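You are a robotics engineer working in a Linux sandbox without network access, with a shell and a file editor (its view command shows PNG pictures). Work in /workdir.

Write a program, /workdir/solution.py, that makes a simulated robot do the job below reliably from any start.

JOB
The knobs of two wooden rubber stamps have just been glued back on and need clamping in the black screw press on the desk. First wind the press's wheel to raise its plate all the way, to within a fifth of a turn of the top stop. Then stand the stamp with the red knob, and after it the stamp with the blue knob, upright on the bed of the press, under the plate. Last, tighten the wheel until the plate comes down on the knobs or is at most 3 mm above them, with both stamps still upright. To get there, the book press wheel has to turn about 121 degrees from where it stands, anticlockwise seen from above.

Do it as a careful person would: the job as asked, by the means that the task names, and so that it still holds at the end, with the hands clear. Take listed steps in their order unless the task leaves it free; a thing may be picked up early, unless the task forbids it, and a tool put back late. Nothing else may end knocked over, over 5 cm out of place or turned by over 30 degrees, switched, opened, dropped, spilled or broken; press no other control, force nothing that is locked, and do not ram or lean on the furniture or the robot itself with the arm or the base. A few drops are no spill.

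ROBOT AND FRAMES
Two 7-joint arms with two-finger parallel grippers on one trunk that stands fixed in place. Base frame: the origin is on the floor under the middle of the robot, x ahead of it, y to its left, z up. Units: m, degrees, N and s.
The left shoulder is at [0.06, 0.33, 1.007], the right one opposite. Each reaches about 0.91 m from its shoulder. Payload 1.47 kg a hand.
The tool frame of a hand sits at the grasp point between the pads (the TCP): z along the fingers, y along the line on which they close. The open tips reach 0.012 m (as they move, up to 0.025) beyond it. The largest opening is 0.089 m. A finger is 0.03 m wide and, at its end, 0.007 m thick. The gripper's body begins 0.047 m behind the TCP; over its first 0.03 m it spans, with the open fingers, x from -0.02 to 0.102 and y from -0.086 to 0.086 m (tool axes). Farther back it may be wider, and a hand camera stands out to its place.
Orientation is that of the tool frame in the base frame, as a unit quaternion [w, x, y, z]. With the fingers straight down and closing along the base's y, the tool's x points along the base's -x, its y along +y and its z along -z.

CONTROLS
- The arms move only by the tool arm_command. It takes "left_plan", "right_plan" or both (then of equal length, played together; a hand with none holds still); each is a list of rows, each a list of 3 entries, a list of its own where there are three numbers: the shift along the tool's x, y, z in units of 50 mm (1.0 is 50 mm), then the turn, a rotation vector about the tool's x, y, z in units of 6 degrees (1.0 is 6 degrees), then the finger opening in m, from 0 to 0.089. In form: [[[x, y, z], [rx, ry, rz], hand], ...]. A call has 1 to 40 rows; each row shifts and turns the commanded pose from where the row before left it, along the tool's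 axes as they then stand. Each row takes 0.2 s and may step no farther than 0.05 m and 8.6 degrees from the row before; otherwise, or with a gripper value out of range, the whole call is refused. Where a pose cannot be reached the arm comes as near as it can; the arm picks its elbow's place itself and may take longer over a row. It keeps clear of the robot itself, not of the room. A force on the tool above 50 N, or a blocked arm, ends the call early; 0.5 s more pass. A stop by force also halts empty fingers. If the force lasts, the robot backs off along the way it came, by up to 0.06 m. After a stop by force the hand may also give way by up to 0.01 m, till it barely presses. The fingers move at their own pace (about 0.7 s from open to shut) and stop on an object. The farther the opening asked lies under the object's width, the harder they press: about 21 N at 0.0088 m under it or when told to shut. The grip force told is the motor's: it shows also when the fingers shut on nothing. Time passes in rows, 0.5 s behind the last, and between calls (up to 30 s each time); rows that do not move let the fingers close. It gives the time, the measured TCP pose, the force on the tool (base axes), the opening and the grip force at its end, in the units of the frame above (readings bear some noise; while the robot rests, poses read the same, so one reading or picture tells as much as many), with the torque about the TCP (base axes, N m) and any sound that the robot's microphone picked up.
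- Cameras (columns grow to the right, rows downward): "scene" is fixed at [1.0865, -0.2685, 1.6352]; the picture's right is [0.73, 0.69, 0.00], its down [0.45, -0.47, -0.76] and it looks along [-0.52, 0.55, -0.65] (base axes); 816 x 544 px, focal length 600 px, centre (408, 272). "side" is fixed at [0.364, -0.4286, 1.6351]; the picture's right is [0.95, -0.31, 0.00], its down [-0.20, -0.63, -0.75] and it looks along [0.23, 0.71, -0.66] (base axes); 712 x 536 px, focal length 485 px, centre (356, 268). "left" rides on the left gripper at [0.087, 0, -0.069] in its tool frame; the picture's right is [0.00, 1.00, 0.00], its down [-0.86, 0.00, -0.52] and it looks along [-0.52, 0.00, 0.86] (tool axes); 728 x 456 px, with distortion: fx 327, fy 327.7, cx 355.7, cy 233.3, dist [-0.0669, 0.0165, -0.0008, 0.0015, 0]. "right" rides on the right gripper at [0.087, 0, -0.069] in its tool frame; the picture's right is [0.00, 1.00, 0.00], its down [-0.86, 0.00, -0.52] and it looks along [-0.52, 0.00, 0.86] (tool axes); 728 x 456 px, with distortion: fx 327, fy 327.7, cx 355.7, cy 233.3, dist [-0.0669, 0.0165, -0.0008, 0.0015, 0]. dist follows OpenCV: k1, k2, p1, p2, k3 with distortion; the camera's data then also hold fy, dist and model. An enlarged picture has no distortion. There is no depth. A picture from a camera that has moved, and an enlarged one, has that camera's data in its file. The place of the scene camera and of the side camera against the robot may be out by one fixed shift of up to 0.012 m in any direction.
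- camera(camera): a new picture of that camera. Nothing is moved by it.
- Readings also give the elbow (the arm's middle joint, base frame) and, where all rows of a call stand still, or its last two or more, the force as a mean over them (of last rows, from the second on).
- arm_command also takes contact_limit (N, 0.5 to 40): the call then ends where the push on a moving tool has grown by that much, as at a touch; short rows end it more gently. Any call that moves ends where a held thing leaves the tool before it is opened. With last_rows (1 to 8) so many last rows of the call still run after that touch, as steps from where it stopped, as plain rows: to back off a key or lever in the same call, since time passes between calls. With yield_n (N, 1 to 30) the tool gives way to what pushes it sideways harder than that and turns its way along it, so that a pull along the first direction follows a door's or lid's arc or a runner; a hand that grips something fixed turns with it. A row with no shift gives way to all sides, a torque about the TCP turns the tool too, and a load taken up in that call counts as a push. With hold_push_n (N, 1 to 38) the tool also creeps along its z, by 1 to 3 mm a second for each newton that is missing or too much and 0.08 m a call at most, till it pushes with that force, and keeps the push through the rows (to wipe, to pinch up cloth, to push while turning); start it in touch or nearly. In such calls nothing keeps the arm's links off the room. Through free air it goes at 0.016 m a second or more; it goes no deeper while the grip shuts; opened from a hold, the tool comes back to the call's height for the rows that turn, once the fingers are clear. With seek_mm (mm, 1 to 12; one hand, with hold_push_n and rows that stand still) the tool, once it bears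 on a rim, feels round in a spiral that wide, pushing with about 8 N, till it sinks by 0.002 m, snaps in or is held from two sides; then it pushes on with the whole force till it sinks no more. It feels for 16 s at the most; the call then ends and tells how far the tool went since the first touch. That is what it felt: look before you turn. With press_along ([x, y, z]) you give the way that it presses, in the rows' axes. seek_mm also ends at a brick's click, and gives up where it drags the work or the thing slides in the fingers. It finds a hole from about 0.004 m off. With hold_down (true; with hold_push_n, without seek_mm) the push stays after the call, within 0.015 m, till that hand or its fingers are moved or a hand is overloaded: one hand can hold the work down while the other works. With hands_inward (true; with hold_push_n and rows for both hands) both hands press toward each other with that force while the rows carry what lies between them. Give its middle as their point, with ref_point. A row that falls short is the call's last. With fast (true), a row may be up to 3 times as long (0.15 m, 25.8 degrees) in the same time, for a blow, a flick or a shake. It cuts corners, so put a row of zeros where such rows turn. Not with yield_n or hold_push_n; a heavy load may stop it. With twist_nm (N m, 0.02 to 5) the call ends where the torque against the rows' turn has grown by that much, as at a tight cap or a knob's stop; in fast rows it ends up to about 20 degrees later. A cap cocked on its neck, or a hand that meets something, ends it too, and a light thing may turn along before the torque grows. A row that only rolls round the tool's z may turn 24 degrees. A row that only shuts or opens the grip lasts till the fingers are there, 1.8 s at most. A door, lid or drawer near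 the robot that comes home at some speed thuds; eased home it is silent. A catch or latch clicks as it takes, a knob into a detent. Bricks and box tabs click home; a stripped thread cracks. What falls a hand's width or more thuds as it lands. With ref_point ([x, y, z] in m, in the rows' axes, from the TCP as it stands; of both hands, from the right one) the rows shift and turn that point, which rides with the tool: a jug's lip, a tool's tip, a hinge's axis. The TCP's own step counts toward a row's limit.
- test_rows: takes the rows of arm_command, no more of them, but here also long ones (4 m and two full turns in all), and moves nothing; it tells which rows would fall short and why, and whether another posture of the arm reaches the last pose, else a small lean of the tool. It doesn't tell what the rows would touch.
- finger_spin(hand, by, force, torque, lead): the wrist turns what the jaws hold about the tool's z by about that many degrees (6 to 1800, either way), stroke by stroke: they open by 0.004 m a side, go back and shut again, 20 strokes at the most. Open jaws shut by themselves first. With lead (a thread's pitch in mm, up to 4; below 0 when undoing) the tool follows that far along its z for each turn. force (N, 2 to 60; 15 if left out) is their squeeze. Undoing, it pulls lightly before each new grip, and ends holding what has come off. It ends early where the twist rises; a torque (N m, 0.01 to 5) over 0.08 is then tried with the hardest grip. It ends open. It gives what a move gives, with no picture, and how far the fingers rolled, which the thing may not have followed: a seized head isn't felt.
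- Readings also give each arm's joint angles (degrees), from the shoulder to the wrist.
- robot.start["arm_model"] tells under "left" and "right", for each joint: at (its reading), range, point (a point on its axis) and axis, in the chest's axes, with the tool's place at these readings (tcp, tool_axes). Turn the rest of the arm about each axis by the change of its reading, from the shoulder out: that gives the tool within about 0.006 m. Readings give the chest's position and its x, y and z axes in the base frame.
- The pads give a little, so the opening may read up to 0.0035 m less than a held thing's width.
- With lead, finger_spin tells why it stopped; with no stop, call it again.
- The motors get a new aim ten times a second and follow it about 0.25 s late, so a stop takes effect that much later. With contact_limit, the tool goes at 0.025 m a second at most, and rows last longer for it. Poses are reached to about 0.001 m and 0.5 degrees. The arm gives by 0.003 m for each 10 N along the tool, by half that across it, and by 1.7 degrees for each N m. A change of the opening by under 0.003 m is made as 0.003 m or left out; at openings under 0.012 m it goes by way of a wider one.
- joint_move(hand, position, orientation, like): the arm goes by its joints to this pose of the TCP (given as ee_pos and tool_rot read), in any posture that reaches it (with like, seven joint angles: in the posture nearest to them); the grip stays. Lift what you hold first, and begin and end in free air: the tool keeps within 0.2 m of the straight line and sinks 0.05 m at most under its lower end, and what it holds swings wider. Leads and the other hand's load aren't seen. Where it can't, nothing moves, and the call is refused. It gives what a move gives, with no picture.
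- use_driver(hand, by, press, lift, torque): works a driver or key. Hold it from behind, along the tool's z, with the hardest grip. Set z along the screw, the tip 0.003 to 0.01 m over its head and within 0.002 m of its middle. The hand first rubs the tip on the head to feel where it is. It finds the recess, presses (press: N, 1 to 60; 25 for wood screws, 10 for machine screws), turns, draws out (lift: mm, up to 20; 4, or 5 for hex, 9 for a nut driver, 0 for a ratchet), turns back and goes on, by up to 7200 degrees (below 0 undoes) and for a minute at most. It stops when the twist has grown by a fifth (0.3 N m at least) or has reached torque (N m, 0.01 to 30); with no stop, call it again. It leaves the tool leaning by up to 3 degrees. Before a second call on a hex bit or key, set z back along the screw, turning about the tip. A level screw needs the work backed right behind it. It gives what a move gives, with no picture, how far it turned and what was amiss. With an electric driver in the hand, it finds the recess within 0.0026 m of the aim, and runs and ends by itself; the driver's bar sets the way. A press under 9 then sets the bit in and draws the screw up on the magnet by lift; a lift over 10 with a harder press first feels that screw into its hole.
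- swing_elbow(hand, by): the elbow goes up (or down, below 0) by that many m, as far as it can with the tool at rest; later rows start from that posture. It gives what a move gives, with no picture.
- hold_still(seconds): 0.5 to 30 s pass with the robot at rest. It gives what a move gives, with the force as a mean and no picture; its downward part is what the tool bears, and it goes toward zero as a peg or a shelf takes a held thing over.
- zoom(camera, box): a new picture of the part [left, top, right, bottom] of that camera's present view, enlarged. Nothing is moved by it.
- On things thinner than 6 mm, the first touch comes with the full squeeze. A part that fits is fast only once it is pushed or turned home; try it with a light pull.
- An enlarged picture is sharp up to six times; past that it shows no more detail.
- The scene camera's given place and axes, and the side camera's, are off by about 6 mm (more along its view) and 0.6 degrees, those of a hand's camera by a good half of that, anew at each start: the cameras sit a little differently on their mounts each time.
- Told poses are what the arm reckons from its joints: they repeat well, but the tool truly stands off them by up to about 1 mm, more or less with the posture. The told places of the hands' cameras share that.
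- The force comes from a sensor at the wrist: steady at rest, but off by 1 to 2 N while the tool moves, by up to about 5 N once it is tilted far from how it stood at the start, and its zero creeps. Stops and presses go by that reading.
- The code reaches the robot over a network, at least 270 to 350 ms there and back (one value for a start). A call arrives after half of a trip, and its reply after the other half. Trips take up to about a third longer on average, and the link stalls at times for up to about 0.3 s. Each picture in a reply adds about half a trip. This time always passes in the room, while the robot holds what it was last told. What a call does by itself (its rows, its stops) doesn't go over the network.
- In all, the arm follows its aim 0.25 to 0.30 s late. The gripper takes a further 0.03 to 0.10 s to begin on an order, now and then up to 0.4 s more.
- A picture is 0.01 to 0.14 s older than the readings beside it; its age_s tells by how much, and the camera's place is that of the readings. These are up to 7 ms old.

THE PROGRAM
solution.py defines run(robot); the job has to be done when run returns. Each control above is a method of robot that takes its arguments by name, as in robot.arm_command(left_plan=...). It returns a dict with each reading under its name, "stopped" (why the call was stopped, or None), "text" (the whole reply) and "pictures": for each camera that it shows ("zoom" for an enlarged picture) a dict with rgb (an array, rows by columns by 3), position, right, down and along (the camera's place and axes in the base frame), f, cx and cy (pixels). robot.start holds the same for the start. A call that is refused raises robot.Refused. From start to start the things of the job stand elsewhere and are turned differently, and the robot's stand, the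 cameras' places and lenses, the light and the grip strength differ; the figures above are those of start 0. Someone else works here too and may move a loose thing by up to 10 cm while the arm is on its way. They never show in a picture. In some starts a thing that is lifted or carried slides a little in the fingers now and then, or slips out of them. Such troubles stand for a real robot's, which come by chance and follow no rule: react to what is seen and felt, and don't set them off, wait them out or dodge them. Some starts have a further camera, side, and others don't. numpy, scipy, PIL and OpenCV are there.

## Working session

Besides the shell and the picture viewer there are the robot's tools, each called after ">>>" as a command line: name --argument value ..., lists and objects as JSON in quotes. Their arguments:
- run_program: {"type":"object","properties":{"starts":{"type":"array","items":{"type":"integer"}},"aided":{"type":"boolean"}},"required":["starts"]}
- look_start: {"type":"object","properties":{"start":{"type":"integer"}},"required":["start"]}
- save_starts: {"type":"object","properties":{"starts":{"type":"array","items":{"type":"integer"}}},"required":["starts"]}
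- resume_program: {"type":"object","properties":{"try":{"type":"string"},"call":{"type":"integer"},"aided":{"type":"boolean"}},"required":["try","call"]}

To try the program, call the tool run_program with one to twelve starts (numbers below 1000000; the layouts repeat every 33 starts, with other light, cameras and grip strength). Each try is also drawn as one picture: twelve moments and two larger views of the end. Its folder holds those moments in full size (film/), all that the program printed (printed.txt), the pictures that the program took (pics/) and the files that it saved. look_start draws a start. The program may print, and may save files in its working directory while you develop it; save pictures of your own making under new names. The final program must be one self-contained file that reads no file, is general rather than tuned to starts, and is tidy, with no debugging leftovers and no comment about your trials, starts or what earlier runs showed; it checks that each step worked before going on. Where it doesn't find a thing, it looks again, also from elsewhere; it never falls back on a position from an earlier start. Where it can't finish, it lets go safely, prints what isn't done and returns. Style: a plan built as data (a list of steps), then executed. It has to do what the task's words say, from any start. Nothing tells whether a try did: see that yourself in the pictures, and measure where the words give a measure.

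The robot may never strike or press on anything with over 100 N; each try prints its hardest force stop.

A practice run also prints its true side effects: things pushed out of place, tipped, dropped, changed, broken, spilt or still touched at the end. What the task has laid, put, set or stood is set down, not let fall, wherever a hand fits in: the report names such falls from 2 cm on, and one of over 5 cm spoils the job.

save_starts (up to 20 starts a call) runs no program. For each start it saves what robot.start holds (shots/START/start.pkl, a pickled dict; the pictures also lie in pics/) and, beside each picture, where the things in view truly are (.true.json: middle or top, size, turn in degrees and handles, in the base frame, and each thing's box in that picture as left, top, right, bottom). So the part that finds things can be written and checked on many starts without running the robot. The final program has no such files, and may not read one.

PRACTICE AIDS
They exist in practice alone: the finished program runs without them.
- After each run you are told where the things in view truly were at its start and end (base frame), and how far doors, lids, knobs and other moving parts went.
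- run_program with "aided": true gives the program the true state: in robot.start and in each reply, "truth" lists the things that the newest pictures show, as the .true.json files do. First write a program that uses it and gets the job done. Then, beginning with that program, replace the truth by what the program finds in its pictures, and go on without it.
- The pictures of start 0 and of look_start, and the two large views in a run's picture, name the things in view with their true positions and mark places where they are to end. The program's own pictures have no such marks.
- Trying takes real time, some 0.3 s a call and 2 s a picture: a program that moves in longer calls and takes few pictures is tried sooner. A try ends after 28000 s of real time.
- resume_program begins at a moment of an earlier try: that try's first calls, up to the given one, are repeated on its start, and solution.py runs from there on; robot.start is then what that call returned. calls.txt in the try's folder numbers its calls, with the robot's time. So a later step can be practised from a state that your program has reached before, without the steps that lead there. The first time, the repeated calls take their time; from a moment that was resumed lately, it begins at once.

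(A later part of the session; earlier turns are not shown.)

```bash
cd /workdir && cat parts/a_head.py parts/b_sight.py
```

```text
"""Clamp two rubber stamps in a screw press.

The press is found by fitting its outline to the pictures, the stamps by the
outline of their coloured knobs.  Every move is first played through on a
model of the arm.  PLAN, at the end, lists the steps.

Units are m, degrees and N.  The press frame has its origin on the desk under
the screw, x towards the back of the press and z up.
"""
from functools import partial

import cv2
import numpy as np
from scipy import optimize
from scipy.spatial.transform import Rotation

UP = np.array([0.0, 0.0, 1.0])

DESK_Z = 0.76                   # where the search begins

# The press.
BED = (0.13, 0.19)              # half depth, half width
BED_TOP = 0.026
PLATE = (0.12, 0.14)
PLATE_UNDER = 0.126             # at the top stop
PLATE_THICK = 0.014
PITCH = 0.025                   # travel of the plate in one turn
WHEEL_RADIUS = 0.11
WHEEL_Z = 0.291
CRANK_GRIP_Z = 0.342
CRANK_TOP = 0.362
RAISE_TURN = 121.0              # anticlockwise, as the job says

# Kept clear, whatever stands there: behind the press, beside the desk, and the rest of the desk.
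SURROUNDINGS = [(0.72, 0, 0.5, 2, 0, 0, 2), (0, 1.5, 2, 1, 0, 0, 0.55),
                (0.3, -1.53, 0.48, 1, 0, 0, 0.15), (0.3, -0.6, 0.28, 0.38, 0, 0, 0.12)]
DESK_AIR = (0, 0, 0.3, 1, 0, 0, 0.085)      # where a stamp may stand unseen
DOORSTEP = -0.18                # x of a stamp that is just clear of the bed

# Views for a hand's camera: target in the press frame, distance, elevation.
PRESS_VIEWS = [((0, 0, 0.15), 0.42, 42), ((-0.03, -0.03, 0.15), 0.45, 72)]
SEARCH_VIEWS = [((-0.07, 0, 0.07), 0.27, 24), ((-0.2, -0.15, 0), 0.35, 65), ((-0.15, -0.42, 0), 0.35, 65),
                ((-0.2, 0.12, 0), 0.35, 65), ((-0.05, 0, 0.07), 0.3, 20)]

# A stamp: height over its foot and radius, up the knob.
KNOB = np.array([[0.021, 0.0078], [0.032, 0.0069], [0.043, 0.006], [0.061, 0.0138], [0.075, 0.012], [0.079, 0.003]])
BULB_Z, BULB_RADIUS = KNOB[3]
STAMP_HEIGHT = 0.08
BLOCK_RADIUS = 0.034
BLOCK_TOP = 0.021
KNOB_GRIP_Z = 0.052

# The hand.
WIDE, AJAR, HOLDING, SHUT = 0.089, 0.056, 0.028, 0.0
KNOB_WIDTH, CRANK_WIDTH = (0.022, 0.032), (0.016, 0.03)     # openings that tell of a good grip
KNOB_AHEAD, CRANK_AHEAD = 0.011, 0.003                      # how far beyond the TCP they are held
CAMERA_AT, CAMERA_DIP = np.array([0.087, 0, -0.069]), 31.2
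GIVE = 0.00015                  # of the arm, for each newton
HARDEST_PUSH = 36.0             # on the crank
STROKE = 35.0                   # the wheel's turn between two grips


class Trouble(Exception):
    """A step did not work."""


class Lost(Trouble):
    """A thing was looked for everywhere in vain."""


# ---------------------------------------------------------------- geometry

def unit(v):
    return v / np.linalg.norm(v, axis=-1, keepdims=True)


def wrap(angle):
    return (angle + 180.0) % 360.0 - 180.0


def heading(angle):
    """Level unit vector(s) in the direction of angle."""
    a = np.radians(angle)
    return np.stack([np.cos(a), np.sin(a), np.zeros_like(a)], -1)


def bearing(v):
    return np.degrees(np.arctan2(v[..., 1], v[..., 0]))


def yawed(angle):
    """Rotation(s) about the vertical."""
    x = heading(angle)
    return np.stack([x, heading(angle + 90.0), np.broadcast_to(UP, x.shape)], -1)


def tool_axes(azimuth, dip):
    """Fingers along azimuth and dip below level, closing level, camera on top."""
    azimuth, dip = np.broadcast_arrays(azimuth, dip)
    ahead, d = heading(azimuth), np.radians(dip)[..., None]
    z = np.cos(d) * ahead - np.sin(d) * UP
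    x = np.sin(d) * ahead + np.cos(d) * UP
    return np.stack([x, np.cross(z, x), z], -1)


def turn_between(a, b):
    """Rotation vector(s) in a's axes, in radians, from a to b."""
    return Rotation.from_matrix(np.swapaxes(a, -1, -2) @ b).as_rotvec()


def between(start, end, step, turn):
    """The poses that lead from start to end in even steps."""
    (p0, r0), (p1, r1) = start, end
    spin = turn_between(r0, r1)
    need = max(np.linalg.norm(p1 - p0, axis=-1).max() / step,
               np.degrees(np.linalg.norm(spin, axis=-1).max()) / turn)
    n = max(1, int(np.ceil(need)))
    return [(p0 + (p1 - p0) * k / n, r0 @ Rotation.from_rotvec(spin * k / n).as_matrix())
            for k in range(1, n + 1)]


class Press:
    """Where the press stands, and how its wheel and plate stand."""

    def __init__(self, origin, yaw, drop=RAISE_TURN / 360.0 * PITCH, crank=None):
        self.origin, self.yaw = np.array(origin, float), float(yaw)
        self.drop = drop        # of the plate below the top stop
        self.crank = crank      # its direction from the screw, in the press frame

    def world(self, points):
        return self.origin + np.asarray(points, float) @ yawed(self.yaw).T

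    def local(self, points):
        return (points - self.origin) @ yawed(self.yaw)

    def crank_at(self, angle, z=CRANK_GRIP_Z):
        return self.world(WHEEL_RADIUS * heading(angle) + z * UP)

    def turn_to(self, angle):
        """Note that the crank has come to angle by less than half a turn."""
        if self.crank is not None:
            self.drop -= wrap(angle - self.crank) / 360 * PITCH
        self.crank = angle

    def on_bed(self, point):
        return bool(np.all(np.abs(self.local(point)[:2]) < BED))

    def under_plate(self, stamp):
        return stamp.upright and bool(np.all(np.abs(self.local(stamp.foot)[:2]) < np.array(PLATE) - 0.028))

    def way_out(self, points, tool):
        """The level shift, against the way that the fingers point, that brings points clear of the bed."""
        ahead, local = unit(tool[..., 2] * (1 - UP)), self.local(points)
        inside = np.maximum(local[..., 0] - DOORSTEP, 0) * (np.abs(local[..., 1]) < BED[1])
        return -(inside / np.maximum(ahead @ heading(self.yaw), 0.5))[..., None] * ahead

    def solids(self, crank=True):
        """Upright prisms: x, y, half depth, half width, corner radius, bottom, top."""
        under = PLATE_UNDER - self.drop
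        solids = [(0, 0, *BED, 0, 0, BED_TOP),
                  (0, 0, *PLATE, 0, under, under + PLATE_THICK),
                  (0, 0, 0, 0.165, 0.027, 0, 0.23),
                  (0, 0, 0, 0, WHEEL_RADIUS + 0.01, WHEEL_Z - 0.01, WHEEL_Z + 0.012)]
        if crank and self.crank is None:
            solids.append((0, 0, 0, 0, WHEEL_RADIUS + 0.015, WHEEL_Z, CRANK_TOP))
        elif crank:
            solids.append((*WHEEL_RADIUS * heading(self.crank)[:2], 0, 0, 0.015, WHEEL_Z, CRANK_TOP))
        return solids


class Stamp:
    """A stamp's place: the middle of its foot, and its axis from foot to knob."""

    def __init__(self, foot, axis=UP):
        self.foot, self.axis = np.array(foot, float), unit(np.array(axis, float))

    def at(self, height):
        return self.foot + height * self.axis

    def world(self, points):
        side = unit(np.cross(self.axis, [1.0, 0, 0] if self.upright else UP))
        return self.foot + points @ [side, np.cross(self.axis, side), self.axis]

    @property
    def upright(self):
        return self.axis[2] > 0.9

    def solids(self, press):
        x, y, z = press.local(self.foot)
        if self.upright:
            return [(x, y, 0, 0, BLOCK_RADIUS, 0, z + BLOCK_TOP), (x, y, 0, 0, 0.015, 0, z + STAMP_HEIGHT)]
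        parts = [(press.local(self.at(height)), radius) for height, radius in ((0.01, 0.034), (0.06, 0.02))]
        return [(p[0], p[1], 0, 0, radius, 0, p[2] + 0.018) for p, radius in parts]


def distance_to(solids, points):
    """Distance of points (press frame) from the nearest prism or the desk."""
    nearest = points[..., 2].copy()
    for x, y, depth, width, radius, bottom, top in solids:
        dx, dy = np.abs(points[..., 0] - x) - depth, np.abs(points[..., 1] - y) - width
        side = np.hypot(np.maximum(dx, 0), np.maximum(dy, 0)) - radius
        rise = np.maximum(bottom - points[..., 2], points[..., 2] - top)
        np.minimum(nearest, np.hypot(np.maximum(side, 0), np.maximum(rise, 0)), out=nearest)
    return nearest


# ---------------------------------------------------------------- seeing

SPHERE = unit(np.array([(x, y, z) for x in (-1, 0, 1) for y in (-1, 0, 1) for z in (-1, 0, 1) if x or y or z], float))


def box(x, y, z):
    return np.array([(a, b, c) for a in x for b in y for c in z], float)


def tubes(line, radius):
    return [np.vstack([a + radius * SPHERE, b + radius * SPHERE]) for a, b in zip(line, line[1:])]


def lathe(profile):
    """A convex body of revolution from (height, radius) pairs."""
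    return np.vstack([radius * heading(np.arange(0.0, 360, 30)) + z * UP for z, radius in profile])


KNOB_PARTS = [lathe(KNOB[:3]), lathe(KNOB[2:])]


def plate_part(press):
    under = PLATE_UNDER - press.drop
    return press.world(box((-PLATE[0], PLATE[0]), (-PLATE[1], PLATE[1]), (under, under + PLATE_THICK)))


def black_parts(press):
    """The black parts of the press, each as the corners of a convex body."""
    half = np.array([(0, 0.165, 0.03), (0, 0.165, 0.158), (0, 0.152, 0.19), (0, 0.12, 0.203)])
    parts = [box((-BED[0] + 0.001, BED[0] - 0.001), (-BED[1] + 0.001, BED[1] - 0.001), (0.001, BED_TOP - 0.001)),
             lathe([(0.177, 0.027), (0.235, 0.027)])]
    parts += tubes(np.vstack([half, half[::-1] * [1, -1, 1]]), 0.016)
    parts += tubes(WHEEL_RADIUS * heading((press.crank or 0) + np.linspace(0, 360, 17)) + WHEEL_Z * UP, 0.0075)
    return [press.world(part) for part in parts] + [plate_part(press)]


def maximise(score, guess, steps, calls):
    simplex = np.vstack([np.zeros(len(steps)), np.eye(len(steps))])
    found = optimize.minimize(lambda x: -score(guess + x * steps), simplex[0], method="Nelder-Mead",
                              options={"initial_simplex": simplex, "maxfev": calls, "xatol": 0.02, "fatol": 1e9})
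    return guess + found.x * steps, -found.fun


class Picture:
    """A picture without distortion, and its camera.  A hand's own fingers count as unseen."""

    def __init__(self, data, hand=None):
        self.eye = np.array(data["position"], float)
        self.axes = Rotation.from_matrix([data["right"], data["down"], data["along"]]).as_matrix()
        self.lens = np.array([[data["f"], 0, data["cx"]], [0, data.get("fy", data["f"]), data["cy"]], [0, 0, 1.0]])
        rgb = cv2.undistort(np.ascontiguousarray(data["rgb"]), self.lens, np.array(data.get("dist", [0.0] * 5)))
        self.logs = np.log(cv2.GaussianBlur(rgb.astype(np.float32), (0, 0), 0.8) + 8)
        self.seen = np.ones(rgb.shape[:2], np.float32)
        if hand is not None:
            y = hand.width / 2
            finger = np.vstack([box((-0.017, 0.017), (y, y + 0.01), (0.024 - 0.1 * y,)),
                                box((-0.017, 0.017), (y, y + 0.02), (-0.02,)),
                                box((-0.017, 0.017), (y, y + 0.06), (-0.05,))])
            self.seen -= self.cover([hand.pose[0] + finger * [1, side, 1] @ hand.pose[1].T for side in (1, -1)])

    def project(self, points):
        seen = (points - self.eye) @ (self.lens @ self.axes).T
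        return np.where(seen[..., 2:] > 0.005, seen[..., :2] / np.maximum(seen[..., 2:], 0.005), -1e4)

    def on_level(self, pixel, z):
        """Where the ray through a pixel comes down to the height z."""
        ray = np.linalg.solve(self.lens @ self.axes, [*pixel, 1.0])
        return self.eye + ray * (z - self.eye[2]) / min(ray[2], -1e-6)

    def sample(self, image, points):
        """The image's values where the points show; zero outside it."""
        pixels = self.project(points).astype(np.float32)
        rows = pixels.reshape(len(pixels), -1, 2)
        return cv2.remap(image, rows, None, cv2.INTER_LINEAR).reshape(pixels.shape[:-1] + image.shape[2:])

    def cover(self, parts):
        """The share of each pixel that some convex bodies cover."""
        mask = np.zeros(self.seen.shape, np.uint8)
        for part in parts:
            pixels = self.project(part)
            if np.abs(pixels).max() < 1e4:
                cv2.fillConvexPoly(mask, cv2.convexHull(np.rint(16 * pixels).astype(np.int32)), 1, cv2.LINE_8, 4)
        return mask

    def darkness(self):
        """From 1 for black to -1 for bright, against the picture's own brightness."""
        red = self.logs[..., 0]
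        return np.clip((np.median(red) - 0.45 - red) / 0.25, -1, 1) * self.seen

    def darker(self, reach):
        """From 1 to -1: how much darker each pixel is than those within reach pixels of it."""
        bright = np.exp(self.logs[..., 0])
        around = cv2.GaussianBlur(bright, (0, 0), reach)
        return np.tanh(5 * (around - bright) / around) * self.seen

    def painted(self, colour):
        """Which pixels have the colour of that knob."""
        red, green, blue = np.moveaxis(self.logs, 2, 0)
        if colour == "red":
            return (red - green > 0.3) & (red - green - 0.9 * (green - blue) > 0.22)
        return (blue - red > 0.14) & (blue - green > 0.12)


def search_press(pictures):
    """The likeliest places of the press: black, with brighter ground all round it."""
    rim = heading(np.arange(0.0, 360, 22.5))
    edge = np.array([(x, y, 0) for x in np.linspace(-1, 1, 5) for y in np.linspace(-1, 1, 7) if 1 in (abs(x), abs(y))])
    black = np.vstack([edge * [BED[0] - 0.02, BED[1] - 0.02, 0] + BED_TOP * UP,
                       edge * [PLATE[0] - 0.02, PLATE[1] - 0.02, 0] + PLATE_UNDER * UP, WHEEL_RADIUS * rim + WHEEL_Z * UP])
    ground = np.vstack([edge * [BED[0] + 0.03, BED[1] + 0.03, 0], (WHEEL_RADIUS + 0.03) * rim + WHEEL_Z * UP])
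    places = box(np.arange(0, 1.25, 0.025), np.arange(-1.25, 1.25, 0.025), (DESK_Z,))
    places = places[np.abs(np.hypot(*places.T[:2]) - 0.85) < 0.4]
    views = [(picture, cv2.GaussianBlur(picture.darkness(), (0, 0), 3)) for picture in pictures]
    yaws = bearing(places) + np.arange(-80, 81, 10)[:, None]
    scores = np.zeros(yaws.shape)
    for row, yaw in zip(scores, yaws):
        inside, outside = (places[:, None] + points @ yawed(yaw).transpose(0, 2, 1) for points in (black, ground))
        for picture, dark in views:
            row += np.minimum(picture.sample(dark, inside).mean(1), 0.5 - picture.sample(dark, outside).mean(1))
    best = np.argmax(scores.max(0))
    return [Press(places[best], yaws[np.argmax(scores[:, best]), best] + turn) for turn in (0, -40, 40)]


def fit_press(press, pictures, step):
    """Move the press until its black parts cover the dark of the pictures; also gives how well they do."""
    views = [(picture, picture.darker(1000 * step) + 10 * step * picture.darkness()) for picture in pictures]
    weights = [1 / max(int(picture.cover(black_parts(press)).sum()), 5000) for picture in pictures]

    def moved(x):
        return Press(x[:3], x[3], press.drop, press.crank)

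    def score(x):
        parts = black_parts(moved(x))
        return np.dot(weights, [cv2.sumElems(dark * picture.cover(parts))[0] for picture, dark in views]) / len(views)

    x, match = maximise(score, np.array([*press.origin, press.yaw]), step * np.array([1, 1, 0.5, 250]), 200)
    return moved(x), match


def find_crank(press, pictures, angles):
    """The angle at which a brown crank stands out best from what lies behind it, and how well."""
    radii = WHEEL_RADIUS + np.linspace(-0.006, 0.006, 7)
    feet = press.world((radii[:, None, None] * heading(angles)).reshape(-1, 3))
    round_head = np.arange(0.0, 360, 30)
    z = np.r_[np.full(12, 0.349), 0.315, 0.315, 0.327, 0.327, 0.338, 0.338]
    radius = np.r_[np.full(12, 0.012), 0.009, 0.009, 0.0102, 0.0102, 0.0113, 0.0113][:, None]
    across, upward, _ = heading(np.r_[round_head, [0, 180] * 3]).T
    middles = feet[:, None] + z[:, None] * UP
    spokes = heading(angles[:, None] + np.repeat([0, 90, 180, 270], 6)) * np.tile(np.linspace(0.04, 0.095, 6), 4)[:, None]
    spokes = press.world(spokes + WHEEL_Z * UP)
    score = np.zeros(len(angles))
    for picture in pictures:
        ray = unit(middles - picture.eye)
        side = unit(np.cross(ray, UP))
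        outward = across[:, None] * side + upward[:, None] * np.cross(side, ray)
        gap = 0.001 + 2 * np.linalg.norm(press.origin + WHEEL_Z * UP - picture.eye) / picture.lens[0, 0]
        inner, outer = (picture.sample(picture.logs, middles + (radius + s) * outward) for s in (-gap, gap))
        red, green, blue = np.moveaxis(inner, 2, 0)
        brown = np.clip((red - green - 0.15) / 0.2, 0, 1) * np.clip((red - green - 0.6 * (green - blue)) / 0.15, 0, 1)
        contrast = np.tanh(np.linalg.norm(outer - inner, axis=2) / 0.4)
        score += (brown * contrast).mean(1).reshape(len(radii), -1).max(0)
        reach = 0.01 * picture.lens[0, 0] / np.linalg.norm(press.origin + WHEEL_Z * UP - picture.eye)
        score += 0.5 * picture.sample(picture.darker(reach), spokes).mean(1)
    return angles[np.argmax(score)], score.max() / len(pictures)


def find_stamp(press, picture, colour):
    """The stamp, upright or fallen, whose knob best fits a patch of that colour on the desk; else None."""
    paint = picture.painted(colour)
    seen = picture.seen * (1 - picture.cover([plate_part(press)]))
    count, labels, stats, middles = cv2.connectedComponentsWithStats(paint.astype(np.uint8))
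    best, best_match = None, 0.6
    for label in range(1, count):
        area = stats[label, cv2.CC_STAT_AREA]
        near = picture.on_level(middles[label], press.origin[2] + 0.04)
        x, y, _ = press.local(near)
        size = area * (np.linalg.norm(near - picture.eye) / picture.lens[0, 0]) ** 2
        if area < 40 or not (-0.38 < x < 0.2 and -0.7 < y < 0.35 and 0.00015 < size < 0.004):
            continue
        patch = (labels == label).astype(np.uint8)
        counted = np.maximum(patch, seen).astype(np.uint8)

        def match(stamp):
            knob = picture.cover([stamp.world(part) for part in KNOB_PARTS]) & counted
            both = cv2.countNonZero(knob & patch)
            return both / (area + cv2.countNonZero(knob) - both)

        for stamp, fit in stamp_fits(press, picture, middles[label], match):
            if fit > best_match:
                best, best_match = stamp, fit
    return best


def stamp_fits(press, picture, pixel, match):
    """For each way that a stamp can rest, the best fit near a pixel and its match."""
    fits = []
    bonus = 0.25 * np.linalg.norm(picture.on_level(pixel, press.origin[2]) - picture.eye)
    for level in press.origin[2] + np.array([0, BED_TOP]):
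        guess = picture.on_level(pixel, level + 0.055)[:2]
        x, fit = maximise(lambda x: match(Stamp([*x, level])), guess, np.array([0.005, 0.005]), 60)
        if press.on_bed(np.array([*x, level])) == (level > press.origin[2]):
            fits.append((Stamp([*x, level]), fit + bonus))
    if max((fit for _, fit in fits), default=0) > 0.88:
        return fits
    for level in press.origin[2] + BULB_RADIUS + np.array([0, BED_TOP]):
        def fallen(x, z=level):
            axis = tool_axes(x[2], np.clip(x[3], -25, 25))[:, 2]
            return Stamp([*x[:2], z] - BULB_Z * axis, axis)

        middle = picture.on_level(pixel, level)
        starts = [np.array([*(middle + 0.008 * heading(a))[:2], a, 5]) for a in np.arange(0.0, 360, 30)]
        guess = max(starts, key=lambda x: match(fallen(x)))
        x, fit = maximise(lambda x: match(fallen(x)), guess, np.array([0.004, 0.004, 15, 10]), 150)
        fits.append((fallen(x), fit))
    return fits


def held_knob(hand, colour):
    """The pixels of the knob between a hand's fingers."""
    picture = hand.picture()
    return picture.painted(colour) & picture.cover([hand.pose[0] + 0.035 * SPHERE])
```

```bash
cd /workdir && cat parts/c_arm.py parts/d_paths.py
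```

```text
# ---------------------------------------------------------------- the arms

def hand_balls(opening):
    """The hand as balls in the tool frame: x, y, z, radius."""
    y = opening / 2
    pair = [(0.009, y + 0.004, 0.017, 0.006), (-0.009, y + 0.004, 0.017, 0.006),
            (0.009, y + 0.006, -0.005, 0.007), (-0.009, y + 0.006, -0.005, 0.007),
            (0, y + 0.015, -0.028, 0.014), (0, y + 0.028, -0.048, 0.014),
            (0.019, 0.032, -0.056, 0.009), (0.003, 0.025, -0.074, 0.025), (0, 0.025, -0.11, 0.033),
            (-0.046, 0.01, -0.097, 0.014), (-0.046, 0.01, -0.116, 0.014)]
    middle = [(0.003, 0, -0.074, 0.025), (0.087, 0, -0.086, 0.024), (0.055, 0, -0.112, 0.012),
              (0, 0, -0.16, 0.042), (0, 0, -0.21, 0.042), (0, 0, -0.25, 0.048)]
    return np.array(pair + [(x, -y, z, r) for x, y, z, r in pair] + middle)


class Arm:
    """Kinematics of one arm, for many postures at a time."""

    LINK_RADII = np.array([0.07, 0.075, 0.07, 0.06, 0.055, 0.075])

    def __init__(self, start, side):
        model = start["arm_model"][side]
        chest, axes = np.array(start["chest position"]), np.array(start["chest axes"])
        self.zero = np.array(model["at"])
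        self.low, self.high = np.array(model["range"], float).T
        self.points = np.array(model["point"]) @ axes + chest
        self.axes = unit(np.array(model["axis"]) @ axes)
        self.tcp = np.array(model["tcp"]) @ axes + chest
        self.tool = Rotation.from_matrix((np.array(model["tool_axes"]) @ axes).T).as_matrix()
        self.shoulder = self.points[0]
        self.cross = np.cross(np.eye(3), self.axes[:, None])

    def forward(self, q):
        """TCP, tool axes, and a point and the axis of each joint."""
        angles = np.radians(q - self.zero)
        turn, shift = np.tile(np.eye(3), (len(q), 1, 1)), np.zeros((len(q), 3))
        points, axes = [], []
        for point, axis, k, a in zip(self.points, self.axes, self.cross, angles.T):
            points.append(turn @ point + shift)
            axes.append(turn @ axis)
            turn = turn @ (np.eye(3) + np.sin(a)[:, None, None] * k + (1 - np.cos(a))[:, None, None] * (k @ k))
            shift = points[-1] - turn @ point
        return turn @ self.tcp + shift, turn @ self.tool, np.stack(points, 1), np.stack(axes, 1)

    def solve(self, q, pose, rounds):
        """Go to pose with the least joint motion, as the arm does; gives the postures and their miss."""
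        for left in range(rounds, -1, -1):
            tcp, tool, points, axes = self.forward(q)
            miss = np.hstack([pose[0] - tcp, 0.15 * np.cross(tool, pose[1], axis=-2).sum(-1)])
            if left == 0:
                return q, np.linalg.norm(miss, axis=1) + 0.01 * np.linalg.norm(tool - pose[1], axis=(1, 2))
            jac = np.concatenate([np.cross(axes, tcp[:, None] - points), 0.3 * axes], 2)
            gain = np.linalg.solve(jac.transpose(0, 2, 1) @ jac + 1e-4 * np.eye(6), miss[..., None])
            step = np.degrees(jac @ gain)[..., 0]
            step *= 25 / np.maximum(25, np.abs(step).max(1, keepdims=True))
            q = np.clip(q + step, self.low, self.high)

    def slack(self, q):
        """Degrees to the nearest joint limit or to the stretched elbow."""
        return np.minimum(np.minimum(q - self.low, self.high - q).min(1), q[:, 3] - 27)

    def balls(self, q, opening):
        """Middles of the balls of the links and of the hand."""
        tcp, tool, points, axes = self.forward(q)
        elbow, wrist = points[:, 3], points[:, 4]
        back = axes[:, 4] * np.sign(((elbow - wrist) * axes[:, 4]).sum(1))[:, None]
        links = [(points[:, 0] + points[:, 2]) / 2, elbow] + [wrist + s * back for s in (0.26, 0.17, 0.09, 0)]
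        return np.stack(links, 1), tcp[:, None] + hand_balls(opening)[:, :3] @ tool.transpose(0, 2, 1)

    def postures(self, point, count, rng):
        """Random postures that face point, to start solving from."""
        q = rng.uniform([-70, -60, -100, 50, -120, -70, -120], [70, 90, 100, 160, 120, 90, 120], (count, 7))
        q[:, 0] += np.sign(self.axes[0, 2]) * bearing(point - self.shoulder)
        flipped = rng.random(count) < 0.3
        q[flipped, 4] = wrap(q[flipped, 4] + 180)
        q[flipped, 6] = wrap(q[flipped, 6] + 180)
        return np.clip(q, self.low, self.high)


class Room:
    """What one arm has to keep clear of."""

    def __init__(self, press, solids, arm, other):
        self.press, self.arm = press, arm
        links, hand = other.arm.balls(other.joints[None], WIDE)
        balls = zip(press.local(np.vstack([links[0], hand[0, -5:]])), [*Arm.LINK_RADII, *[0.09] * 5])
        posts = zip(press.local(np.array([np.zeros(3), other.arm.shoulder])), (0.06, 0.08), (2.0, 0.35))
        self.solids = (solids + SURROUNDINGS + [(x, y, 0, 0, r, z - r, z + r) for (x, y, z), r in balls]
                       + [(x, y, 0, 0, r, 0, top) for (x, y, _), r, top in posts])

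    def clearance(self, q, opening):
        """The least room round the links, and round the hand."""
        links, hand = self.arm.balls(q, opening)
        radii = hand_balls(opening)[:, 3]
        for_links = (distance_to(self.solids, self.press.local(links)) - Arm.LINK_RADII).min(1)
        for_hand = (distance_to(self.solids, self.press.local(hand)) - radii).min(1)
        outer = np.concatenate([links[:, -1:], hand[:, [0, 5, 11, 16, -5, -3, -1]]], 1)
        column = np.minimum(outer[..., 2:], self.arm.shoulder[2]) * UP + self.arm.shoulder * (1 - UP)
        own = np.minimum(np.linalg.norm(outer - column, axis=2), np.linalg.norm(outer - links[:, :1], axis=2))
        return np.minimum(for_links, own.min(1) - 0.15), for_hand

    def rate(self, q, path, strict=True):
        """Cost of following each of a batch of paths from the postures q; infinite if it can't be done.

        A path is a list of (positions, tool axes, opening, points of the load in the tool frame).
        """
        cost, live = np.zeros(len(q)), np.arange(len(q))
        least = np.full((len(q), 3), np.inf)
        cost += 1.5 * (1 - np.cos(np.radians(q[:, 1]))) + 0.5 * (1 - np.cos(np.radians(q[:, 2])))
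        for before, (p, r, opening, load) in zip(path[:1] + path, path):
            steps = between((before[0][live], before[1][live]), (p[live], r[live]), 0.03, 9)
            keep = np.arange(len(live))
            for step_p, step_r in steps:
                pose = step_p[keep], step_r[keep]
                after, miss = self.arm.solve(q, pose, 2)
                links, hand = self.clearance(after, opening)
                if load is not None:
                    held = self.press.local(pose[0][:, None] + load[live] @ pose[1].transpose(0, 2, 1))
                    hand = np.minimum(hand, distance_to(self.solids, held).min(1))
                move, slack = np.abs(after - q).max(1), self.arm.slack(after)
                least[live] = np.minimum(least[live], np.stack([slack, links, hand], 1))
                cost[live] += (move / 40) ** 2
                fine = (miss < 0.003) & (move < 30) & (least[live] > ([6, 0.008, 0.002] if strict else [1, 0, -0.003])).all(1)
                cost[live[~fine]] = np.inf
                q, live, keep = after[fine], live[fine], keep[fine]
                if not len(live):
                    return cost
        tight = np.clip(1 - least / [30, 0.05, 0.02], 0, 1)
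        return cost + (tight ** 2) @ [3, 2, 3]

    def route(self, start, goal, opening, rng):
        """Postures that lead by straight joint moves from start to goal, the last included."""
        def clear(a, b):
            share = np.linspace(0, 1, 25)[:, None]
            links, hand = self.clearance((a + share[..., None] * (b - a)).reshape(-1, 7), opening)
            room = np.minimum(links, hand).reshape(25, -1)
            need = np.minimum(room[0] + 0.03 * share, room[-1] + 0.03 * (1 - share)) - 0.004
            return (room > np.minimum(need, 0.035)).all(0)

        def length(a, b):
            way = np.linalg.norm(self.arm.forward(a)[0] - self.arm.forward(b)[0], axis=1)
            return np.linalg.norm(a - b, axis=1) + 200 * way

        start, goal = start[None], goal[None]
        if clear(start, goal)[0]:
            return [goal[0]]
        vias = start + rng.random((500, 1)) * (goal - start) + rng.uniform(5, 50, (500, 1)) * rng.normal(size=(500, 7))
        vias = vias[(self.arm.slack(vias) > 10) & (np.minimum(*self.clearance(vias, opening)) > 0.05)]
        if not len(vias):
            return None
        leaving, arriving = clear(start, vias), clear(vias, goal)
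        first = second = vias[leaving & arriving]
        if not len(first) and leaving.any() and arriving.any():
            first, second = rng.choice(vias[leaving], 400), rng.choice(vias[arriving], 400)
            linked = clear(first, second)
            first, second = first[linked], second[linked]
        if not len(first):
            return None
        best = np.argmin(length(start, first) + length(first, second) + length(second, goal))
        return [first[best], second[best], goal[0]]


class Hand:
    """Commands for one hand, and its latest readings."""

    def __init__(self, robot, side):
        self.robot, self.side, self.arm = robot, side, Arm(robot.start, side)
        self.opening = WIDE
        self.read(robot.start)
        self.aim = self.pose

    def read(self, reply):
        w, x, y, z = reply[self.side + "_tool_rot"]
        self.pose = np.array(reply[self.side + "_ee_pos"]), Rotation.from_quat([x, y, z, w]).as_matrix()
        self.joints = np.array(reply[self.side + "_joint angles"])
        self.force = np.array(reply[self.side + "_force"])
        self.width = reply[self.side + "_grip_width"]
        self.stopped = reply["stopped"]

    def picture(self):
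        return Picture(self.robot.camera(camera=self.side)["pictures"][self.side], self)

    def follow(self, poses, opening=None, step=0.03, turn=7.0, **limits):
        """Go straight from pose to pose; False if the call was stopped on the way."""
        self.opening = self.opening if opening is None else opening
        rows, (p, r) = [], self.aim
        for pose in poses:
            for next_p, next_r in between((p, r), pose[:2], step, turn):
                rows.append([(r.T @ (next_p - p) / 0.05).tolist(),
                             (np.degrees(turn_between(r, next_r)) / 6).tolist(), self.opening])
                p, r = next_p, next_r
        for first in range(0, len(rows), 40):
            self.read(self.robot.arm_command(**{self.side + "_plan": rows[first:first + 40]}, **limits))
            if self.stopped:
                self.aim = self.pose
                return False
        self.aim = p, r
        if np.linalg.norm(self.pose[0] - p) > 0.015 or np.linalg.norm(turn_between(self.pose[1], r)) > 0.1:
            self.aim = self.pose
            raise Trouble("the arm fell short of its aim")
        return True

    def move(self, poses, opening=None, **how):
        """Like follow, for a way that has to be free."""
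        if not self.follow(poses, opening, **how):
            raise Trouble("the hand was stopped: " + self.stopped)

    def shift(self, by, **how):
        return self.follow([(self.aim[0] + by, self.aim[1])], **how)

    def grip(self, opening):
        if opening != self.opening:
            self.follow([self.aim], opening)

    def holds(self):
        return self.opening == SHUT and self.width > 0.008

    def is_at(self, posture):
        """Whether the tool stands as it would in that posture."""
        tcp, tool, _, _ = self.arm.forward(posture[None])
        return np.linalg.norm(tcp[0] - self.pose[0]) < 0.005 and np.linalg.norm(tool[0] - self.pose[1]) < 0.05

    def swing(self, goal):
        """A straight joint move to the posture goal, in short legs; False if the arm took another posture."""
        start = self.joints
        legs = int(np.ceil((np.abs(goal - start).max() - 5) / 45))
        for leg in range(1, max(legs, not self.is_at(goal)) + 1):
            q = start + (goal - start) * leg / max(legs, 1)
            tcp, tool, _, _ = self.arm.forward(q[None])
            x, y, z, w = Rotation.from_matrix(tool[0]).as_quat().tolist()
            self.read(self.robot.joint_move(hand=self.side, position=tcp[0].tolist(),
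                                            orientation=[w, x, y, z], like=q.tolist()))
            self.aim = self.pose if self.stopped else (tcp[0], tool[0])
            if self.stopped:
                raise Trouble("the arm was stopped: " + self.stopped)
            if np.abs(self.joints - q).max() > 20:
                return False
        return True


# ---------------------------------------------------------------- paths
#
# A "way" holds the free choices of a path, such as the dip of the hand; its
# values are arrays, so that many ways can be tried at once.

def pick(way, index):
    return {name: value[index] for name, value in way.items()}


def ways_to_look(press, rng, count, target, distance, elevation):
    """Random poses from which the hand's camera shows target above the fingers, and how little each is liked."""
    aside, under = rng.uniform(-80, 80, count) * rng.choice([0.3, 1], count), rng.uniform(0, 25, count)
    farther, higher = rng.uniform(-0.2, 0.2, count), rng.uniform(-5, 5, count)
    eye = target - (distance * (1 + farther))[:, None] * tool_axes(press.yaw + aside, elevation + higher)[..., 2]
    tool = tool_axes(press.yaw + aside, elevation + higher + under - CAMERA_DIP)
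    way = {"tcp": eye - tool @ CAMERA_AT, "tool": tool}
    return way, (aside / 30) ** 2 + (under / 15) ** 2 + (farther / 0.15) ** 2


def ways_to_wind(rng, count):
    way = {"dip": rng.uniform(20, 45, count), "aside": rng.uniform(-15, 15, count)}
    return way, ((way["dip"] - 28) / 15) ** 2 + (way["aside"] / 15) ** 2


def stroke_poses(press, shoulder, start, turn, way):
    """Poses for one stroke of the crank.  The hand turns with it, so that it can't roll in the fingers."""
    azimuth = bearing(press.crank_at(start + turn / 2) - shoulder) + way["aside"] - turn / 2
    poses = []
    for gone in np.linspace(0, turn, 1 + int(np.ceil(abs(turn) / 6))):
        tool = tool_axes(azimuth + gone, way["dip"])
        poses.append((press.crank_at(start + gone) - CRANK_AHEAD * tool[..., 2], tool))
    return poses


def over_crank(pose):
    """The pose from which the open fingers come down round the crank."""
    return pose[0] + 0.05 * UP - 0.03 * pose[1][..., 2], pose[1]


def winding_path(press, shoulder, turn, way):
    stroke = np.sign(turn) * STROKE
    starts = press.crank + stroke * np.arange(np.ceil(turn / stroke))
    poses = [pose for start in starts for pose in stroke_poses(press, shoulder, start, stroke, way)]
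    return [(*pose, AJAR, None) for pose in [over_crank(poses[0]), *poses, over_crank(poses[-1])]]


def slot_depth(dip, facing):
    """How far inside the plate's edge a held knob gets before the gripper's body nears that edge."""
    d, f = np.radians(dip), np.radians(facing)
    headroom = PLATE_UNDER - BED_TOP - KNOB_GRIP_Z - 0.006
    by_front = (0.047 + KNOB_AHEAD) * np.cos(d) - 0.028 * np.sin(d)
    by_top = (headroom - 0.028 / np.cos(d)) / np.tan(d)
    return np.maximum(by_front, by_top) * np.cos(f) - 0.041 * np.abs(np.sin(f)) - 0.004


def add_detours(press, rng, stamp, way):
    """Let some ways lead round what stands between the stamp and its spot; gives the extra length."""
    count = len(way["spot"])
    start, end = (np.append(np.minimum(p[..., :1], DOORSTEP), p[..., 1:2], -1)
                  for p in (press.local(stamp.foot), way["spot"]))
    via = start + rng.uniform(0.15, 0.85, (count, 1)) * (end - start)
    via[:, 0] = np.where(rng.random(count) < 0.5, via[:, 0], rng.uniform(-0.245, -0.1, count))
    way["via"] = np.append(via, np.zeros((count, 1)), 1)
    return np.hypot(*(via - start).T) + np.hypot(*(via - end).T) - np.hypot(*(end - start).T)


def ways_into_press(press, rng, stamp, other, heights, count):
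    """Random ways to stand an upright stamp under the plate, leaving room for the other one."""
    dip = rng.uniform(13, 20, count)
    azimuth, facing = (rng.uniform(-most, most, count) * rng.choice([0.3, 1], count) for most in (100, 25))
    y, depth = rng.uniform(-0.09, 0.09, count), slot_depth(dip, facing)
    way = {"dip": dip, "roll": np.zeros(count), "azimuth": press.yaw + azimuth, "facing": facing,
           "spot": np.stack([depth - PLATE[0], y, np.full(count, BED_TOP)], 1),
           "height": rng.choice(heights, count), "hold": np.full(count, KNOB_AHEAD)}
    dislike = (azimuth / 60) ** 2 + ((0.058 - depth) / 0.008) ** 2 + add_detours(press, rng, stamp, way) / 0.02
    if other is not None and press.under_plate(other):
        gap = np.abs(y - press.local(other.foot)[1])
        dislike += np.where(gap < 0.08, np.inf, ((gap - 0.11) / 0.025) ** 2)
    else:
        far_side = -np.sign(press.local(stamp.foot if other is None else other.foot)[1])
        dislike += ((y - 0.06 * far_side) / 0.02) ** 2
    return way, np.where(depth < 0.035, np.inf, dislike)


def ways_onto_desk(press, rng, stamp, other, shoulder, count):
    """Random ways to stand a stamp on the desk before the press, taking it from above if it can be."""
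    spot = rng.uniform([-0.215, -0.2, 0], [-0.18, 0.12, 0], (count, 3))
    if not stamp.upright:
        spot[::2, 1] = np.clip(press.local(stamp.foot)[1] + rng.normal(0, 0.04, len(spot[::2])), -0.45, 0.12)
    dip = rng.uniform(13, 85, count) if stamp.upright else rng.uniform(15, 65, count)
    way = {"dip": dip, "roll": rng.choice([0.0, 180.0], count), "spot": spot,
           "azimuth": bearing(stamp.foot - shoulder) + rng.uniform(-90, 90, count),
           "facing": bearing(press.world(spot) - shoulder) - press.yaw + rng.uniform(-90, 90, count),
           "height": rng.choice([0.015, 0.04, 0.1], count) + press.local(stamp.foot)[2] * stamp.upright,
           "hold": np.full(count, 0.008 if stamp.upright else 0.016)}
    dislike = add_detours(press, rng, stamp, way) / 0.03 + (way["height"] / 0.035) ** 2
    if stamp.upright:
        dislike += ((dip - 55) / 30) ** 2 + ((spot[:, 1] - 0.05) / 0.04) ** 2
    else:
        dislike += ((dip - 30) / 20) ** 2 + np.abs(spot[:, 1] - press.local(stamp.foot)[1]) / 0.1
    if other is not None and not press.under_plate(other):
        dislike[np.hypot(*(spot - press.local(other.foot)).T[:2]) < 0.11] = np.inf
    return way, dislike


def carrying_path(press, stamp, way):
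    """The named poses for taking a stamp by its knob and standing it on its spot (press frame)."""
    grasp = tool_axes(0.0, way["dip"]) @ yawed(way["roll"])
    if stamp.upright:
        taken = yawed(way["azimuth"]) @ grasp
    else:
        down = unit(stamp.axis * stamp.axis[2] - UP)
        taken = np.stack([down, np.cross(stamp.axis, down), stamp.axis], -1) @ grasp
    stood = yawed(press.yaw + way["facing"]) @ grasp
    halfway = taken @ Rotation.from_rotvec(turn_between(taken, stood) / 2).as_matrix()
    hold = way["hold"][:, None]
    ring = [BLOCK_RADIUS * heading(a) + z * UP for a in np.arange(0.0, 360, 45) for z in (0, BLOCK_TOP)]
    load = (np.array(ring + [0.05 * UP, STAMP_HEIGHT * UP]) - KNOB_GRIP_Z * UP) @ grasp + hold[:, None] * UP

    def holding(knob, tool, opening, load=None):
        return knob - hold * tool[..., 2], tool, opening, load

    def aloft(point):
        return point * (1 - UP) + (press.origin[2] + KNOB_GRIP_Z + way["height"][:, None]) * UP

    knob, end = stamp.at(KNOB_GRIP_Z), press.world(way["spot"]) + KNOB_GRIP_Z * UP
    out = press.way_out(knob, taken) if stamp.upright and press.on_bed(stamp.foot) else 0.0
    roofed = np.any(out)
    door = end + press.way_out(end, stood)
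    back = door - 0.01 * unit(stood[..., 2] * (1 - UP))
    return {"look": holding(knob + out if roofed else knob + 0.075 * UP - 0.04 * taken[..., 2], taken, WIDE),
            "near": holding(knob + 0.8 * out if roofed else knob + 0.045 * UP, taken, AJAR),
            "grip": holding(knob, taken, AJAR),
            "lift": holding(knob + 0.004 * UP, taken, HOLDING),
            "free": holding(aloft(knob + out), taken, HOLDING),
            "via": holding(aloft(press.world(way["via"])), halfway, HOLDING, load),
            "there": holding(aloft(door), stood, HOLDING, load),
            "door": holding(door + 0.011 * UP, stood, HOLDING, load),
            "inside": holding(end + 0.003 * UP, stood, HOLDING, load),
            "down": holding(end, stood, AJAR),
            "back": holding(back, stood, AJAR),
            "away": holding(back + 0.08 * UP - 0.03 * stood[..., 2], stood, AJAR)}
```

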